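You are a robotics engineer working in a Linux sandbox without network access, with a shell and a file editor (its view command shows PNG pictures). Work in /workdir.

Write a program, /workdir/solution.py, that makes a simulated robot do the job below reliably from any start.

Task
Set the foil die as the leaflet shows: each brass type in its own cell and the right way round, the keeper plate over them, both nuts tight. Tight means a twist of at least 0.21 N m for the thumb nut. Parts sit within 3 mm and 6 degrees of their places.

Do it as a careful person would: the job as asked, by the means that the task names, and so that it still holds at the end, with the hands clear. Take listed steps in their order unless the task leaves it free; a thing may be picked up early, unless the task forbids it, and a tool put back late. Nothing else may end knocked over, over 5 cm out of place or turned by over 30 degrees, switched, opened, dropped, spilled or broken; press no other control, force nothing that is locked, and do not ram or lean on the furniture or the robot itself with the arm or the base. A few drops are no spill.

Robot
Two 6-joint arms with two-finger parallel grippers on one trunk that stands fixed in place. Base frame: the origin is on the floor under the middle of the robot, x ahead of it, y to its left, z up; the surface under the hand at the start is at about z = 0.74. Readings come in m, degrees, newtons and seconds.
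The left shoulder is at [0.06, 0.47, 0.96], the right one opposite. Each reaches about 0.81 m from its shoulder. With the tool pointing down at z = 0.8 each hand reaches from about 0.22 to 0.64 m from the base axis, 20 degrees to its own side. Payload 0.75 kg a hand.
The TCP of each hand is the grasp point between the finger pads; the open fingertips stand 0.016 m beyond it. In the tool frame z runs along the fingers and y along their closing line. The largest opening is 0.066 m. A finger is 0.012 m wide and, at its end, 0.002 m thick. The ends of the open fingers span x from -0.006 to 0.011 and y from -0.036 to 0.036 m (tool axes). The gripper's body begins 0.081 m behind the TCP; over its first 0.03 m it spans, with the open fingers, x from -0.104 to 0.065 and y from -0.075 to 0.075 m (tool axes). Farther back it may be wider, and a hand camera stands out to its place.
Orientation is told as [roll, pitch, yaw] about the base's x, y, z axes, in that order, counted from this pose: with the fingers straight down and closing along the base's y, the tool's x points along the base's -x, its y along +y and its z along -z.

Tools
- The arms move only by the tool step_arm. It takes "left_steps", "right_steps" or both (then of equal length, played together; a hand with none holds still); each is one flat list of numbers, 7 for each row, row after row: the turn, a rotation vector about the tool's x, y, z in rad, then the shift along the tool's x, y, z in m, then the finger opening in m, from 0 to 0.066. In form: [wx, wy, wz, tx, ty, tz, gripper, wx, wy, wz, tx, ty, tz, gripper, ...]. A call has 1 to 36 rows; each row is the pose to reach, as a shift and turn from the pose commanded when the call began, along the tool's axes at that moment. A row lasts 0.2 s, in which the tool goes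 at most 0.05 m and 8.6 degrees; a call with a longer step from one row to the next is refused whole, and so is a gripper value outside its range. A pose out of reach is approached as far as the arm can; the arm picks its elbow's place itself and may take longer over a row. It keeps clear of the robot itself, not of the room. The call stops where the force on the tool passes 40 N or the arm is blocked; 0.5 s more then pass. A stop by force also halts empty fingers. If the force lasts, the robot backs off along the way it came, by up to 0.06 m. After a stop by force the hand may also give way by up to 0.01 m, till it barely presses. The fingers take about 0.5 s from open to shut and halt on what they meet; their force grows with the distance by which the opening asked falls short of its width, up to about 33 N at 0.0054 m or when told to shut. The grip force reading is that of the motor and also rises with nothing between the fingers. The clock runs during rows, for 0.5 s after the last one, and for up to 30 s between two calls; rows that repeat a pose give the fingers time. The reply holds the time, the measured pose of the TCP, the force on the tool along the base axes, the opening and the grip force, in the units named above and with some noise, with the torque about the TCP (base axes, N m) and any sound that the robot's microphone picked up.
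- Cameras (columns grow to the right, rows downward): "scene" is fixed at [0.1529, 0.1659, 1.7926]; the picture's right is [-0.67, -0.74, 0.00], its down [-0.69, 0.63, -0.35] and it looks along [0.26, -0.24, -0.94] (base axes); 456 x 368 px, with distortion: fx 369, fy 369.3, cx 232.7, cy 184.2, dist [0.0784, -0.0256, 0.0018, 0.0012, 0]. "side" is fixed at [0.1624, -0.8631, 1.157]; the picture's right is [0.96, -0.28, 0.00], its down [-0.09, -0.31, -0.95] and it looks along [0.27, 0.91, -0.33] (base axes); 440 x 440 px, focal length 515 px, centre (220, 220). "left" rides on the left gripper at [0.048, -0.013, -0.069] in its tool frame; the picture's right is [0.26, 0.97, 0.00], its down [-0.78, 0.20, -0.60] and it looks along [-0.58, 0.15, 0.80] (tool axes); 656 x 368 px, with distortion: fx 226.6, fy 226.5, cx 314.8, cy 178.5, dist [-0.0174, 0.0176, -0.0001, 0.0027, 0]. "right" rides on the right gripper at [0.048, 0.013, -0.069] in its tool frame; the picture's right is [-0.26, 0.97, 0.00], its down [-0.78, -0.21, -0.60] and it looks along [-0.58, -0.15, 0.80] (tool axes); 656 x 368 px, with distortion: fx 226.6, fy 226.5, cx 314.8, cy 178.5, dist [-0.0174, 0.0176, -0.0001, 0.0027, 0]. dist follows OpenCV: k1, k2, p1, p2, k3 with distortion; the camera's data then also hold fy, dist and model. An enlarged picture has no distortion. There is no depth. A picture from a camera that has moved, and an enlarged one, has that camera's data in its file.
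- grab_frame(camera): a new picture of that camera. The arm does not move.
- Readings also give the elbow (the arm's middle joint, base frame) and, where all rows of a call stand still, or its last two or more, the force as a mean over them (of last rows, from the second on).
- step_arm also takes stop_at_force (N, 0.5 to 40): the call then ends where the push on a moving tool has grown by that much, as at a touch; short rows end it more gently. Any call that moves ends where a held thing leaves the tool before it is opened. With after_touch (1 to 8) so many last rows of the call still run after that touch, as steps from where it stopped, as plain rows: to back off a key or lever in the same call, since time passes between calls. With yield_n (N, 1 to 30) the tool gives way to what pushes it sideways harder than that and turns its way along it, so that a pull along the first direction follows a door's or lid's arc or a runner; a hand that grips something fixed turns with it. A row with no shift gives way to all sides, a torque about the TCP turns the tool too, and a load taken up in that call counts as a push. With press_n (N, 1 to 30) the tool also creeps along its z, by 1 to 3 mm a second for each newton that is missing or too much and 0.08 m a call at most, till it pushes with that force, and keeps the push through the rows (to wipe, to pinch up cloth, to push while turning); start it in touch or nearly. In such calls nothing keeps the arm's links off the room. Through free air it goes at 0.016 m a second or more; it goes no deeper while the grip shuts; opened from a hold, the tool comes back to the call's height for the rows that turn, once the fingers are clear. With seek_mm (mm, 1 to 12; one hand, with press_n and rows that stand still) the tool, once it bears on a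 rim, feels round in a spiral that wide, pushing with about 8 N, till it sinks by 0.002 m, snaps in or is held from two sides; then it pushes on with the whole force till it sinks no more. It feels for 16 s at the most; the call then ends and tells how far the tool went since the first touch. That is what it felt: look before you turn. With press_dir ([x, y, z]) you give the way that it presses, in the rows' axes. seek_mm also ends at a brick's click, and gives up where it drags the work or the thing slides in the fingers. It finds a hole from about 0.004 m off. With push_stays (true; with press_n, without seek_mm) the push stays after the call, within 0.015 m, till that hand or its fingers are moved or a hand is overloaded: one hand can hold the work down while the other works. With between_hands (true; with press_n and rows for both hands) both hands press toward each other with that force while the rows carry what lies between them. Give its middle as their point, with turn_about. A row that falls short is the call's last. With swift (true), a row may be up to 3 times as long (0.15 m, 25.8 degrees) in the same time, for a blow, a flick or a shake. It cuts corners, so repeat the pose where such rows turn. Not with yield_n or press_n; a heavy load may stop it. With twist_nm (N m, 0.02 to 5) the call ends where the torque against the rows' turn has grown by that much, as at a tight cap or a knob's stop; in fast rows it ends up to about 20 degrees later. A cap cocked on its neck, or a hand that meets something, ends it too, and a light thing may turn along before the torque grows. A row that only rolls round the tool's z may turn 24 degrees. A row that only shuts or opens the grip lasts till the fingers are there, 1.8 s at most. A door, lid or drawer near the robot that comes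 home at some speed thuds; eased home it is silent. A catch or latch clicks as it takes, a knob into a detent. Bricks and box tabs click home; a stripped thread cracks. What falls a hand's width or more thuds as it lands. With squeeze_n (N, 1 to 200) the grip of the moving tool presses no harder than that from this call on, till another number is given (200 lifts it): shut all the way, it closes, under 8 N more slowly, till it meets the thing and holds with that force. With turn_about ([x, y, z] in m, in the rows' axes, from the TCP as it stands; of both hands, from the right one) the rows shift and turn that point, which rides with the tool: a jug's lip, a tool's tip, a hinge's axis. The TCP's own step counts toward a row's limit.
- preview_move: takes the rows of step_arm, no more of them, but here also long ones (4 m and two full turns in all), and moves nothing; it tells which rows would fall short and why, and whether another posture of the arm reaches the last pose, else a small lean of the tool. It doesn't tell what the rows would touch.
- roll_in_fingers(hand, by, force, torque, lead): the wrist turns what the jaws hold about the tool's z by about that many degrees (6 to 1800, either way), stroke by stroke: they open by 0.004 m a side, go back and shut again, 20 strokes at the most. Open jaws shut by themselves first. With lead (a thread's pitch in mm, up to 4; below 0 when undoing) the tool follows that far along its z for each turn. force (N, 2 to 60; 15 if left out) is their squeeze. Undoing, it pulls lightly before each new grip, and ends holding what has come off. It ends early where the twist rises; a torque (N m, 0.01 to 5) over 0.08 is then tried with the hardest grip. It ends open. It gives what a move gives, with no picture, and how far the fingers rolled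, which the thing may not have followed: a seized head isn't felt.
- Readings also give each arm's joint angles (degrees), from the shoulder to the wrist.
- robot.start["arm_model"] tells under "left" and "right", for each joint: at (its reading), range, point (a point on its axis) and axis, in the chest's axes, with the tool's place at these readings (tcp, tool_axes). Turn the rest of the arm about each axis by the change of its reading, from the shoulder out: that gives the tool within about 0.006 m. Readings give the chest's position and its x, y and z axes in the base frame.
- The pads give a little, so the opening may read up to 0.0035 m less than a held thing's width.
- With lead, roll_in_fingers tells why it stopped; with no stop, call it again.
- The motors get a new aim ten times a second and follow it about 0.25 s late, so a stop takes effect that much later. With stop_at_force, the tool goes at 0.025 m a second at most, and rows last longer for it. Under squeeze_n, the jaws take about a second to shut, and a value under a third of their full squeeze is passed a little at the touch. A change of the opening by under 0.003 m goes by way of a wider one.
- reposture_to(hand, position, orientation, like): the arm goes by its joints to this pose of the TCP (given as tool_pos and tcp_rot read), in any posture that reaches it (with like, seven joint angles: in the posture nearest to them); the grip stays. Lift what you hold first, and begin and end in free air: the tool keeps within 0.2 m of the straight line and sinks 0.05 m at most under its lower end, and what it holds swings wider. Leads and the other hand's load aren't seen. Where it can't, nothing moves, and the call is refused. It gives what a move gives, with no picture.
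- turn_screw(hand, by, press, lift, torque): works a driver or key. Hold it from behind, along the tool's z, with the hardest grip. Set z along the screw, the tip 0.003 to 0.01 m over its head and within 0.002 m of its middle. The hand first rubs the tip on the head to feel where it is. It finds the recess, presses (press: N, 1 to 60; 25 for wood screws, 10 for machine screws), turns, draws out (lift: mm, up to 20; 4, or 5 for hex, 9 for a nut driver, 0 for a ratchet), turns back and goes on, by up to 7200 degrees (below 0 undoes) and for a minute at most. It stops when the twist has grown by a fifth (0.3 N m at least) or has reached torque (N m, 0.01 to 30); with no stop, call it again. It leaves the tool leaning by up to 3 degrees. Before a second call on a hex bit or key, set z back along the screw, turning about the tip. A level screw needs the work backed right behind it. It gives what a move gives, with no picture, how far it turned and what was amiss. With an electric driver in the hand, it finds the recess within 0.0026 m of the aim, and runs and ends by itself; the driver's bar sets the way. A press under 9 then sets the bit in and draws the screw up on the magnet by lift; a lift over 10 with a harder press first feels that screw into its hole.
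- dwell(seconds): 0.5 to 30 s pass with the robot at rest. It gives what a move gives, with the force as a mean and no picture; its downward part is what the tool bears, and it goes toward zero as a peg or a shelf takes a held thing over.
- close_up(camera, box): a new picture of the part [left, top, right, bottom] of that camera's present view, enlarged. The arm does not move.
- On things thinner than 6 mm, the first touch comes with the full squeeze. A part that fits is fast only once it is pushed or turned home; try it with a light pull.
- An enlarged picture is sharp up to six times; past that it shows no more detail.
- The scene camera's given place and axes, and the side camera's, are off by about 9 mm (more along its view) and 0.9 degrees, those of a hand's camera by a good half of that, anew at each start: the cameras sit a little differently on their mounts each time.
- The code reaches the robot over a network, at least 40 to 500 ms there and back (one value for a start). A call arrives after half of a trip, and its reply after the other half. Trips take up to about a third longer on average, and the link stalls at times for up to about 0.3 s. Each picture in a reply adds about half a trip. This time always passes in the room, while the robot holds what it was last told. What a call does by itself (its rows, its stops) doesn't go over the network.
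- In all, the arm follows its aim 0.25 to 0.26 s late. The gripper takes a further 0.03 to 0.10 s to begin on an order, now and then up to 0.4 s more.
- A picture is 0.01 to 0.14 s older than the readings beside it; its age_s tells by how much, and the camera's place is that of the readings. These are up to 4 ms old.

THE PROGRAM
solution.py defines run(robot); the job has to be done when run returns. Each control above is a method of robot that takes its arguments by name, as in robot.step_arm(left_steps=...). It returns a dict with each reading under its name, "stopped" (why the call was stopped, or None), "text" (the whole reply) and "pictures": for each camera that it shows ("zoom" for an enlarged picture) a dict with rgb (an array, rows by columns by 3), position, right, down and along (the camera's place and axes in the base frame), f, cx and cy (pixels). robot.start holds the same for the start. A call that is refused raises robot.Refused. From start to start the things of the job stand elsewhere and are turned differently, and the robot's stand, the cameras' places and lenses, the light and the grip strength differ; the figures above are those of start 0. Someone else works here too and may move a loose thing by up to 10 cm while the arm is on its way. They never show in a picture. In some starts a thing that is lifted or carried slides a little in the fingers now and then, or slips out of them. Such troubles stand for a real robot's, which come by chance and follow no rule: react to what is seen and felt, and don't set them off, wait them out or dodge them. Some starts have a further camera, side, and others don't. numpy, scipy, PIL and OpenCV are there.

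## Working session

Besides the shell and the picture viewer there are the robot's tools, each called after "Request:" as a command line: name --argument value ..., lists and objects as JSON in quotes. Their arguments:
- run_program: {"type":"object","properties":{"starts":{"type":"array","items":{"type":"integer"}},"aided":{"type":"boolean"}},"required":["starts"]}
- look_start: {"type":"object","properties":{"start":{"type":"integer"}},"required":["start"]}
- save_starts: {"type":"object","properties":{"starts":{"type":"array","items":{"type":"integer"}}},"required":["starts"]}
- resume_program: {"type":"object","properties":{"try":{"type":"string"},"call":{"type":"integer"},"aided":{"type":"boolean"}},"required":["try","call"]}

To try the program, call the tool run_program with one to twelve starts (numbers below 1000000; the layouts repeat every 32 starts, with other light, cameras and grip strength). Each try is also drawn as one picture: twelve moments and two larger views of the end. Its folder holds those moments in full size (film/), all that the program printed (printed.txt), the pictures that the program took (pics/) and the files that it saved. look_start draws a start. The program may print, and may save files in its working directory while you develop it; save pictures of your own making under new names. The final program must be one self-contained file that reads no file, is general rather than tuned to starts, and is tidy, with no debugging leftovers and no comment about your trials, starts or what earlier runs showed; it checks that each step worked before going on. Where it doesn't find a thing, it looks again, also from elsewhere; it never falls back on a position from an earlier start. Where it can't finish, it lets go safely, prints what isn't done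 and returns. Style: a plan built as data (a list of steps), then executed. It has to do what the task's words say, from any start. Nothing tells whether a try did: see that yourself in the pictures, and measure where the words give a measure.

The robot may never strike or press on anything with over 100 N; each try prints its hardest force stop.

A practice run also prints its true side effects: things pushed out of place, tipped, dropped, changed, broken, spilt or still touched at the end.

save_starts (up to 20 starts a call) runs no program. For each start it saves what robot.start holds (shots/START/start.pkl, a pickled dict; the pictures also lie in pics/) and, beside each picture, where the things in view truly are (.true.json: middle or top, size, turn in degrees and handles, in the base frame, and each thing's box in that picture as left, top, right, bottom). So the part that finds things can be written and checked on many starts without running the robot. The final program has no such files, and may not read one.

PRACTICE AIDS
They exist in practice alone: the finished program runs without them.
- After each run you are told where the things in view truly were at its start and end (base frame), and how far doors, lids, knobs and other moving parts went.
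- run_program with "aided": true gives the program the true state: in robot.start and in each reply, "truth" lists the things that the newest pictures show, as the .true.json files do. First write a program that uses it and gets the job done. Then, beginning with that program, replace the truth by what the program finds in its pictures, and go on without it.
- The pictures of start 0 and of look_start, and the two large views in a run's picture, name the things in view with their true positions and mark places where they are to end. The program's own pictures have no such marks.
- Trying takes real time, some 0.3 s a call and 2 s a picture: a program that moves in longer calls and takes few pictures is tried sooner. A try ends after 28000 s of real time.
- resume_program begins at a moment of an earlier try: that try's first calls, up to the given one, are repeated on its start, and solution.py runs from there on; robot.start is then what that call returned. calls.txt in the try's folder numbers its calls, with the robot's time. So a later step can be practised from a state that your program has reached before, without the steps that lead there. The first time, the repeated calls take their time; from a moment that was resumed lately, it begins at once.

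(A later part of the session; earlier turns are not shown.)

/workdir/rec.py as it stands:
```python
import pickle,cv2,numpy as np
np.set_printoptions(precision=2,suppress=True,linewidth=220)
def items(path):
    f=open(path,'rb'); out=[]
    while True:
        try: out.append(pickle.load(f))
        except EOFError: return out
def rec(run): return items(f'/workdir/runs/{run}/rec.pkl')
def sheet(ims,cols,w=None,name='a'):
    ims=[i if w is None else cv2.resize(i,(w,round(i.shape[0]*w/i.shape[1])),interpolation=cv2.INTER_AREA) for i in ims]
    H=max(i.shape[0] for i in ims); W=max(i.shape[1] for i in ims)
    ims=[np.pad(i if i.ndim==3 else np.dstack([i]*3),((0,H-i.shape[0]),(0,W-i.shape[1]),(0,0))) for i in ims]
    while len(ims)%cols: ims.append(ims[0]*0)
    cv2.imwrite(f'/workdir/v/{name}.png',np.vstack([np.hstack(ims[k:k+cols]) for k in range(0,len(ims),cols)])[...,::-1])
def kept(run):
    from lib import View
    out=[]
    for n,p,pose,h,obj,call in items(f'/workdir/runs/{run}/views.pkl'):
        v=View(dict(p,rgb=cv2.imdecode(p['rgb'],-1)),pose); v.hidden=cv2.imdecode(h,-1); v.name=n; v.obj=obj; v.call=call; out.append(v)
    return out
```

```bash
cd /workdir; d=$(ls -d runs/* | tail -1); echo $d; cat $d/log.txt | cut -c1-200; python3 -c "
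from rec import *
V=kept('$d'[5:]); print([v.name for v in V])
sheet([v.rgb for v in V if v.name in ('keeper','grip','lifted')],3,w=540)"
```

```text
runs/014_start0
MOVE diamond left lean 12 0.022 [0.56 0.21] (array([0.3, 0. ]), 180)
refind diamond 0.98 131 0.74 [ 0.4  1.5 -1.1  0.8 -0.1 -0.4]
at grip [-0.2  0.4  0.5  0.1  0.1 -0.2]
gripped 0.0211 33.4
hold diamond 0.95 104 0.73 [-0.7  0.5  0.3  0.1 -0.  -0.1] 0.0211
put [ 0.1  0.7  0.4  0.3  0.  -0.1]
MOVE diamond right lean 12 0.022 [ 0.3 -0. ] None
refind diamond 0.99 144 0.81 [  -0.4   -1.8    0.1    0.2   -0.2 -179.8]
at grip [ 0.7  0.3 -0.1  0.3 -0.2  0.2]
gripped 0.0211 33.1
hold diamond 0.75 95 0.66 [-0.2  0.6  0.6  0.2  0.1  0. ] 0.0211
die 76 0.86 [-0.3  0.   0.4  0.  -0.1 -0. ]
entry [-0.8  0.6 11.9  7.  -3.8  0.1]
entry [ 1.3  2.5 12.7  7.1 -4.1 -0.3]
down  [ 1.1  1.4  6.8  7.2 -4.  -0.4] [1.8, 1.6, 7.4]
slide [-0.2  0.5  6.1  7.3 -4.4 -0.2] [10.2, 9.9, -5.5]
home  [-0.4  1.  -0.1  0.1 -0.1  0.2] [-10.2, -9.3, 2.8]
seated diamond 0.99 84 0.47 [-0.6  0.4 -0.2 -0.5  0.  -0.2]
== call 372 keeper t 1013.8 real 59
[inf, inf, inf, inf, inf]
draw lean 27.0
keeper 167 0.68 [ 1.4 -0.8 -0.4 -0.   0.1  0.2] [0.15 0.26 0.17 0.13 0.14 0.1 ]
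hooked [-28.7 -33.   -7.7 -45.  147.3  10.4] [15.1, 11.1, -3.0]
drawn [-57.6 -63.9  -1.7 -43.8 147.1  10.5] [15.4, 12.5, -4.0]
keeper 170 0.68 [ 2.   3.  -0.2  0.  -0.1 -0.2] [0.17 0.24 0.2  0.13 0.15 0.11]
[inf, inf, inf, inf, np.float64(0.07439740405749144)]
== call 379 drawn t 1032.9 real 72
keeper 140 0.7 [-0.3 -0.6  0.2  0.1 -0.   0.2] [0.33 1.1  0.2  0.24 0.24 0.43]
at grip [-0.6  0.6 -0.   0.2  0.2 -0. ]
gripped 0.0315 33.1
lift [-2.5 -2.9 20.6 -0.5  0.9 -0.5] [-0.03  0.72 -0.02  0.22  0.47  0.21] [-9.3, -10.4, -2.6] 0.0315
lift [-2.2 -0.6 41.8 -0.2  0.8 -0.3] [ 0.02  0.78 -0.35  0.52  0.4  -0.08] [-10.7, -11.7, -3.2] 0.0315
lift [-2.1 -2.7 32.1 -0.4  0.7 -0.1] [-0.1   0.3   0.61  0.12 -0.1   0.09] [7.3, 7.5, -4.3] 0.0315
lift [-3.1  0.1 41.9 -0.1  0.9 -0.3] [ 0.1   0.72 -0.3   0.62  0.47 -0.02] [11.5, 13.1, -4.9] 0.0315
lift [-1.5 -0.9 36.8 -0.2  0.4 -0. ] [-0.02  0.04  0.34  0.19  0.01 -0.07] [-11.9, -12.8, -1.9] 0.0315
sag per N [ 0.   -0.2  -0.11 -0.49 -0.11  0.  ]
keeper 152 0.77 [ 0.8  1.   0.9  0.  -0.5 -0.1] [0.23 0.44 0.12 0.07 0.14 0.13]
real time 90 calls 391
['hold diamond', 'hold diamond', 'die', 'seated diamond', 'keeper', 'keeper', 'keeper', 'grip', 'keeper', 'lifted']
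```

View /workdir/v/a.png

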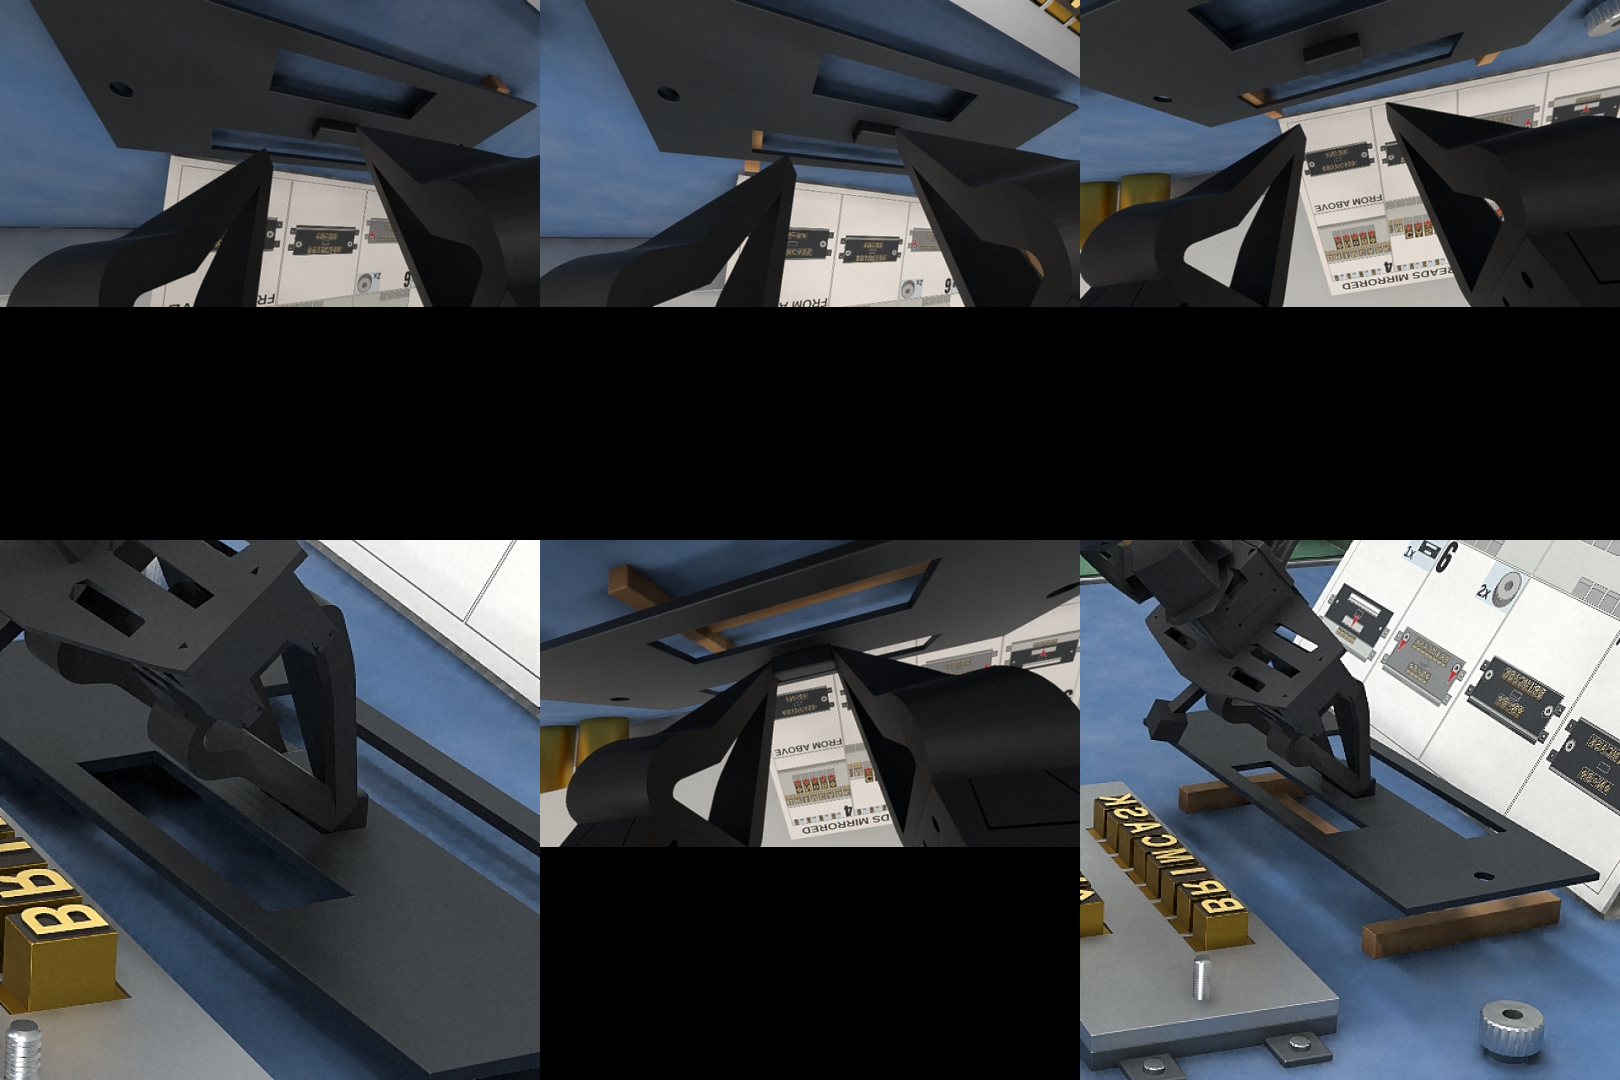

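```bash
cd /workdir; head -3 runs/014_start0/calls.txt; tail -2 runs/014_start0/calls.txt; ls runs/014_start0; cat src/80_keeper.py | head -20
```

```text
1 2.4 s reposture_to
2 4.9 s reposture_to
3 5.2 s close_up
390 1057.6 s close_up
391 1058.0 s close_up
calls.txt
film
film.png
log.txt
notes.pkl
pics
printed.txt
rec.pkl
solution.py
state_372.pkl
state_379.pkl
views.pkl
# ---------------------------------------------------------------- the keeper

def keeper_grips():
    """Ways to hold the keeper by the ends of its handle."""
    return [Grip(shift(z=0.005) @ leaning(0, lean * DEG) @ inv(TIP), 0.032, lean * DEG, lean / 40)
            for lean in (18, 24, 30, 36, 42)]


class Covering(Typesetting):
    def measure_keeper(self, arm, doubt):
        """The keeper's fit in a picture from a hand."""
        view = self.look_at(arm, self.keeper, 0)
        fit = Fit([view], self.keeper.pose, keeper_model, doubt, (12, 8, 5, 3, 2))
        dbg('keeper', fit.count, round(fit.share, 2), mmdeg(inv(self.keeper.pose) @ fit.pose), np.sqrt(np.diag(inv(fit.weight))) * np.repeat([1000, 1 / DEG], 3))
        keep('keeper', view, fit.pose)
        return fit

    def draw_keeper(self, arm):
        """Hooks the shut fingers into the short window's corner and slides the keeper toward the arm."""
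        sign = SIGN[arm.side]
```

```bash
cd /workdir && ls && wc -l src/* && cat src/10_geometry.py src/20_arm.py
```

```text
__pycache__
build.py
dev_head.py
dev_tail.py
devlib.py
diefit.pkl
dies.pkl
e1.py
e2.py
e3.py
e3_.py
e4.py
e5.py
exp.py
glyphs.pkl
kin.py
lib.py
m1.py
m2.py
m3.py
m4.py
m5.py
m6.py
m7.py
m8.py
meas.py
pics
polys.pkl
rec.py
runs
shots
solution.py
src
start0
t1.py
t2.py
t3.py
tr.py
v
vis.py
   90 src/10_geometry.py
  255 src/20_arm.py
  191 src/30_view.py
   34 src/40_die.py
  111 src/45_type.py
   41 src/47_keeper_nut.py
   44 src/50_calibration.py
  183 src/60_bench.py
  223 src/70_types.py
   41 src/80_keeper.py
 1213 total
import collections
import functools
import itertools

import cv2
import numpy as np
from numpy.linalg import inv, norm
from scipy.spatial.transform import Rotation

MM = 1e-3
DEG = np.pi / 180
UP = np.array([0.0, 0.0, 1.0])
TABLE = 0.74


class Trouble(Exception):
    """A step did not work."""


# ---------------------------------------------------------------- geometry

def frame(rot=None, pos=(0, 0, 0)):
    m = np.eye(4)
    if rot is not None:
        m[:3, :3] = rot
    m[:3, 3] = pos
    return m


def shift(x=0.0, y=0.0, z=0.0):
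    return frame(pos=(x, y, z))


def turn(axis, angle):
    """The frame turned about axis 0, 1 or 2."""
    m = np.eye(4)
    i, j = (axis + 1) % 3, (axis + 2) % 3
    m[i, i] = m[j, j] = np.cos(angle)
    m[j, i] = np.sin(angle)
    m[i, j] = -m[j, i]
    return m


def flat(x, y, z, yaw=0.0):
    return shift(x, y, z) @ turn(2, yaw)


def yaw_of(m):
    return np.arctan2(m[1, 0], m[0, 0])


def tilt_of(m):
    return np.arccos(np.clip(m[2, 2], -1, 1))


def wrap(angle):
    return (angle + np.pi) % (2 * np.pi) - np.pi


def from_twist(v):
    return frame(cv2.Rodrigues(np.array(v[3:], float))[0], v[:3])


def to_twist(m):
    return np.r_[m[:3, 3], Rotation.from_matrix(m[:3, :3]).as_rotvec()]


def carry(m, points):
    return np.asarray(points) @ m[:3, :3].T + m[:3, 3]


def blend(a, b, part):
    return a @ from_twist(to_twist(inv(a) @ b) * part)


def box_corners(low, high):
    return np.array([[x, y, z] for x in (low[0], high[0]) for y in (low[1], high[1])
                     for z in (low[2], high[2])], float)


def least_squares(residual, x, rounds, soft=None):
    """Gauss-Newton; residuals well beyond `soft` count less and less."""
    for k in range(rounds):
        r = residual(x)
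        jac = np.column_stack([(residual(x + 1e-6 * e) - r) * 1e6 for e in np.eye(len(x))])
        w = 1 / (1 + (r / soft) ** 2) if soft and k > 1 else np.ones(len(r))
        x = x - np.linalg.solve(jac.T @ (jac * w[:, None]), jac.T @ (w * r))
    return x


# ---------------------------------------------------------------- the arms

FINGERS_DOWN = turn(1, np.pi)
UPPER_ARM, ELBOW_SET, FOREARM, HAND = np.hypot(0.3, 0.06), np.arctan2(0.06, 0.3), 0.3, 0.1997
JOINT_LOW = np.array([-175, -104, 14, -175, 4, -175]) * DEG
JOINT_HIGH = np.array([175, 70, 160, 175, 126, 175]) * DEG
JOINT_SPARE = np.array([3, 1.5, 11, 60, 6, 3]) * DEG
STIFFNESS = np.array([43, 200, 200, 10, 37, 10])
OPEN = 0.066
TIP = shift(0.004, 0, 0.016)
SIGN = {"left": 1, "right": -1}


def forward(side, q):
    """The TCP's pose for six joint angles."""
    s = SIGN[side]
    return (shift(0.06, 0.47 * s, 0.96) @ turn(2, -s * q[0]) @ turn(1, q[1]) @ shift(0.06, 0, 0.3)
            @ turn(1, q[2]) @ shift(z=FOREARM) @ turn(2, -s * q[3]) @ turn(1, q[4])
            @ turn(2, -s * q[5]) @ shift(z=HAND))


def backward(side, pose):
    """The joint angles, elbow up, for a pose of the TCP; None beyond reach."""
    s = SIGN[side]
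    w = pose[:3, 3] - pose[:3, 2] * HAND - (0.06, 0.47 * s, 0.96)
    c = (w @ w - UPPER_ARM ** 2 - FOREARM ** 2) / (2 * UPPER_ARM * FOREARM)
    if abs(c) > 1:
        return None
    bend = np.arccos(c)
    lean = np.arctan2(np.hypot(w[0], w[1]), w[2]) - np.arctan2(FOREARM * np.sin(bend), UPPER_ARM + FOREARM * c)
    swing = np.arctan2(w[1], w[0])
    r = turn(1, -lean - bend) @ turn(2, -swing) @ pose
    return np.array([-s * swing, lean - ELBOW_SET, bend + ELBOW_SET, -s * np.arctan2(r[1, 2], r[0, 2]),
                     np.arccos(np.clip(r[2, 2], -1, 1)), -s * np.arctan2(r[2, 1], -r[2, 0])])


def camera_pose(picture):
    u, _, v = np.linalg.svd(np.column_stack([picture[k] for k in ("right", "down", "along")]))
    return frame(u @ v, picture["position"])


def finger_points(opening):
    """Cross-sections of both fingers in the tool frame, from the tip up."""
    sections = [(0.016, -0.001, 0.009, 0, 0.0016), (0.008, -0.0036, 0.0107, 0.0007, 0.005),
                (0, -0.0062, 0.0124, 0.0014, 0.0083), (-0.016, -0.0115, 0.0155, 0.0028, 0.015),
                (-0.033, -0.019, 0.019, 0.003, 0.022), (-0.05, -0.03, 0.027, 0.003, 0.026),
                (-0.065, -0.025, 0.025, 0.003, 0.026)]
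    one = np.array([[[x, opening / 2 + y, z] for x in (x0, (x0 + x1) / 2, x1) for y in (y0, y1)]
                    for z, x0, x1, y0, y1 in sections])
    return np.array([one, one * (1, -1, 1)])


HAND_BODY = np.array([[x, y, -0.066] for x in (-0.03, 0.03) for y in np.linspace(-0.077, 0.077, 9)]
                     + [[x, y, z] for x, z in ((0.048, -0.064), (0.065, -0.078)) for y in (-0.026, 0, 0.026)]
                     + [[x, y, z] for x, z in ((-0.07, -0.1), (-0.105, -0.085), (-0.122, -0.115), (-0.08, -0.14))
                        for y in (-0.03, 0, 0.03)])


@functools.lru_cache(None)
def hand_points(opening):
    """Points all over the hand, in the tool frame."""
    fingers = finger_points(opening)
    between = [fingers[:, :-1] * part + fingers[:, 1:] * (1 - part) for part in (1, 0.5)]
    return np.vstack([points.reshape(-1, 3) for points in between] + [HAND_BODY])


def leaning(heading, lean, roll=0.0):
    """The tool with its fingers slanting toward `heading`; without roll its camera is on the lower side."""
    return turn(2, heading) @ turn(1, -lean) @ FINGERS_DOWN @ turn(2, roll)


class Arm:
    """One arm: its calibrated model, and moves that allow for the joints' friction.

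    Joint angles are always those that the motors read; poses are true ones.
    """

    def __init__(self, robot, side):
        self.robot, self.side = robot, side
        self.reply = robot.start
        self.opening = OPEN
        self.shoulder = np.array([0.06, 0.47 * SIGN[side], 0.96])
        seen = camera_pose(robot.start["pictures"][side])
        self.told_mount = frame((inv(self.read_pose()) @ seen)[:3, :3], (0.0478, -0.0127 * SIGN[side], -0.0691))
        self.told_offset = frame(pos=self.read_pose()[:3, 3] - (seen @ inv(self.told_mount))[:3, 3])
        self.errors = np.zeros(18)
        self.base, self.mount, self.tool_in_camera = np.eye(4), self.told_mount, inv(self.told_mount)
        self.q = self.aim = backward(side, self.read_pose())
        self.lag = np.array([[0.15, -0.3, 0.2, 0.15, 0.15, 0.2], [-0.15, -2.7, -0.6, -0.15, -0.3, -0.2]]) * DEG
        self.lag_samples = np.zeros((2, 6))
        self.weight = 0.0

    def read_pose(self):
        rot = Rotation.from_euler("xyz", self.reply[self.side + "_tcp_rot"], degrees=True).as_matrix()
        return frame(rot, self.reply[self.side + "_tool_pos"]) @ FINGERS_DOWN

    def reading(self, name):
        return self.reply[f"{self.side}_{name}"]

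    def set_errors(self, errors):
        """Six numbers each for the shoulder's place, the joints' zeros and the camera's mount."""
        shoulder = frame(pos=self.shoulder)
        self.errors = errors
        self.base = shoulder @ from_twist(errors[:6]) @ inv(shoulder)
        self.mount = self.told_mount @ from_twist(errors[12:])

    def camera(self, q):
        return self.base @ forward(self.side, q + self.errors[6:12]) @ self.mount

    def tool(self, q=None):
        return self.camera(self.q if q is None else q) @ self.tool_in_camera

    def joints(self, pose, spare=1.0):
        """The joint angles for a pose of the tool; None if they are not well within their ranges."""
        q = backward(self.side, inv(self.base) @ pose @ inv(self.mount @ self.tool_in_camera))
        if q is None:
            return None
        q = q - self.errors[6:12]
        q[5] = wrap(q[5])
        inside = (q > JOINT_LOW + spare * JOINT_SPARE) & (q < JOINT_HIGH - spare * JOINT_SPARE)
        return q if inside.all() else None

    def note(self, reply):
        self.reply = reply
        q = backward(self.side, self.read_pose())
        self.q = np.delete(self.reading("joint angles"), 2) * DEG if q is None else q

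    def reposture(self, q):
        """Goes to these joint angles by an absolute order, so that the commanded pose is known."""
        pose = forward(self.side, q)
        angles = Rotation.from_matrix((pose @ FINGERS_DOWN)[:3, :3]).as_euler("xyz", degrees=True)
        self.note(self.robot.reposture_to(hand=self.side, position=pose[:3, 3].tolist(), orientation=angles.tolist(),
                                          like=np.insert(q / DEG, 2, 0).tolist()))
        self.aim = q

    def send(self, aims, **options):
        """Plays rows of commanded joint angles; rows are added where a step would be too long."""
        poses = [(self.aim, forward(self.side, self.aim))]
        for aim in np.clip(aims, JOINT_LOW + 0.1 * DEG, JOINT_HIGH - 0.1 * DEG):
            last, pose = poses[-1]
            step = to_twist(inv(pose) @ forward(self.side, aim))
            count = int(max(norm(step[:3]) / 0.042, norm(step[3:]) / (7.5 * DEG))) + 1
            for k in range(1, count + 1):
                between = last + (aim - last) * k / count
                poses.append((between, forward(self.side, between)))
        for first in range(1, len(poses), 36):
            start, rows = inv(poses[first - 1][1]), []
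            for self.aim, pose in poses[first:first + 36]:
                step = to_twist(start @ pose)
                rows += [*step[3:].tolist(), *step[:3].tolist(), float(self.opening)]
            self.note(self.robot.step_arm(**{self.side + "_steps": rows}, **options))
            if self.reply["stopped"]:
                return

    def load_factor(self, q):
        """The shoulder's friction grows as the arm reaches out."""
        reach = UPPER_ARM * np.sin(q[1] + ELBOW_SET) + FOREARM * np.sin(q[1] + q[2])
        return np.array([1, np.clip(reach / 0.56, 0.45, 1.1), 1, 1, 1, 1])

    def sag(self, q):
        """How far the joints give under the weight in the hand."""
        if not self.weight:
            return 0
        heights = np.array([(forward(self.side, q + 1e-4 * e) @ TIP)[2, 3] for e in np.eye(7, 6)])
        return self.weight * (heights[:6] - heights[6]) * 1e4 / STIFFNESS

    def rest_aim(self, q):
        """The command under which friction holds the joints at q."""
        return q + self.lag.mean(0) * self.load_factor(q) + self.sag(q)

    def follow(self, path, hold=4, free=True):
        """Runs along joint angles, leading each joint by its friction lag, which moves in free air teach."""
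        aims, last = [], self.q
        heading = np.zeros(6)
        for q in path:
            heading = np.where(abs(q - last) > 0.02 * DEG, np.sign(q - last), heading)
            lag = np.where(heading > 0, self.lag[0], np.where(heading < 0, self.lag[1], self.lag.mean(0)))
            aims.append(q + lag * self.load_factor(q) + self.sag(q))
            last = q
        far = abs(last - self.q) > 0.15 * DEG
        before = self.q
        self.send(aims + [aims[-1]] * hold + [self.rest_aim(last)] * free)
        note('follow', self.side, before, last, aims[-1], heading, self.q, hold, free, self.opening, self.reading("opening"), len(path))
        if self.reply["stopped"]:
            self.reposture(self.rest_aim(self.q))
            raise Trouble(f"the {self.side} arm was stopped")
        if free and hold:
            for row, went in enumerate((far & (heading > 0), far & (heading < 0))):
                self.lag_samples[row] += went
                gain = np.maximum(0.25, 1.5 / (self.lag_samples[row] + 0.5))
                self.lag[row] += went * gain * np.clip(last - self.q, -DEG, DEG) / self.load_factor(last)

    def arc(self, q, rise=0.0):
        """A path to joint angles that eases in and out, with the shoulder raised by `rise` half way."""
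        travel = norm(forward(self.side, q)[:3, 3] - forward(self.side, self.q)[:3, 3]) + 0.6 * rise
        count = int(max(travel / 0.026, abs(q - self.q).sum() / (10 * DEG), abs(q - self.q).max() / (5.5 * DEG))) + 2
        part = np.linspace(0, 1, count + 1)[1:]
        path = self.q + np.outer(part - 0.1 * np.sin(2 * np.pi * part), q - self.q)
        return path + np.outer(np.sin(np.pi * part), (0, -rise, 0.4 * rise, 0, 0, 0))

    def line(self, poses, step=0.004, start=None):
        """Joint angles along straight lines through these poses."""
        path, last = [], self.tool() if start is None else start
        for pose in poses:
            move = to_twist(inv(last) @ pose)
            count = int(max(norm(move[:3]) / step, norm(move[3:]) / (step * 8))) + 1
            path += [self.joints(blend(last, pose, k / count), spare=0) for k in range(1, count + 1)]
            last = pose
        if any(q is None for q in path):
            raise Trouble(f"beyond the {self.side} arm's reach")
        return path

    def glide(self, *poses, step=0.004, hold=4, free=True):
        self.follow(self.line(poses, step), hold, free)

    def settle(self, pose, within, tries=3):
        """Corrects until the fingertips are this near to their place."""
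        for _ in range(tries):
            if norm((self.tool() @ TIP - pose @ TIP)[:3, 3]) < within:
                return
            self.glide(pose, step=0.01)

    def set_opening(self, opening, **options):
        """Works the fingers while the arm rests."""
        self.opening = opening
        self.send([self.rest_aim(self.q)] * 3, **options)

    def heading(self, point):
        return np.arctan2(point[1] - self.shoulder[1], point[0] - self.shoulder[0])

    def viewpoints(self, target, distances):
        """Joint angles that put the target between the open fingers in the picture, each with the view's slant."""
        for lean, aside, roll, down in itertools.product((-10, 5, 20, 35), (-20, 0, 20), range(-150, 151, 30), (-0.4, 0)):
            tool = turn(2, self.heading(target)) @ turn(0, aside * DEG) @ leaning(0, lean * DEG, roll * DEG)
            camera = tool @ inv(self.tool_in_camera)
            ray = camera[:3, :3] @ (0, down, 1) / np.hypot(down, 1)
            for distance in distances:
                q = self.joints(frame(tool[:3, :3], target - distance * ray - camera[:3, 3]), spare=1.3)
                if q is not None:
                    yield q, np.arccos(-ray[2])

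    def look(self, points=None, margin=0.0):
        """A picture from the hand's camera, enlarged round these points."""
        start = self.robot.start["pictures"][self.side]
        box = View(start, self.camera(self.q)).box_round(points, margin)
        picture = self.robot.close_up(camera=self.side, box=box)["pictures"]["zoom"]
        q = backward(self.side, self.told_offset @ camera_pose(picture) @ inv(self.told_mount))
        self.q = self.q if q is None else q
        view = View(picture, self.camera(self.q))
        for finger in finger_points(self.reading("opening")):
            for k in range(len(finger) - 1):
                view.hide(carry(self.tool(), finger[k:k + 2].reshape(-1, 3)))
        return view
```

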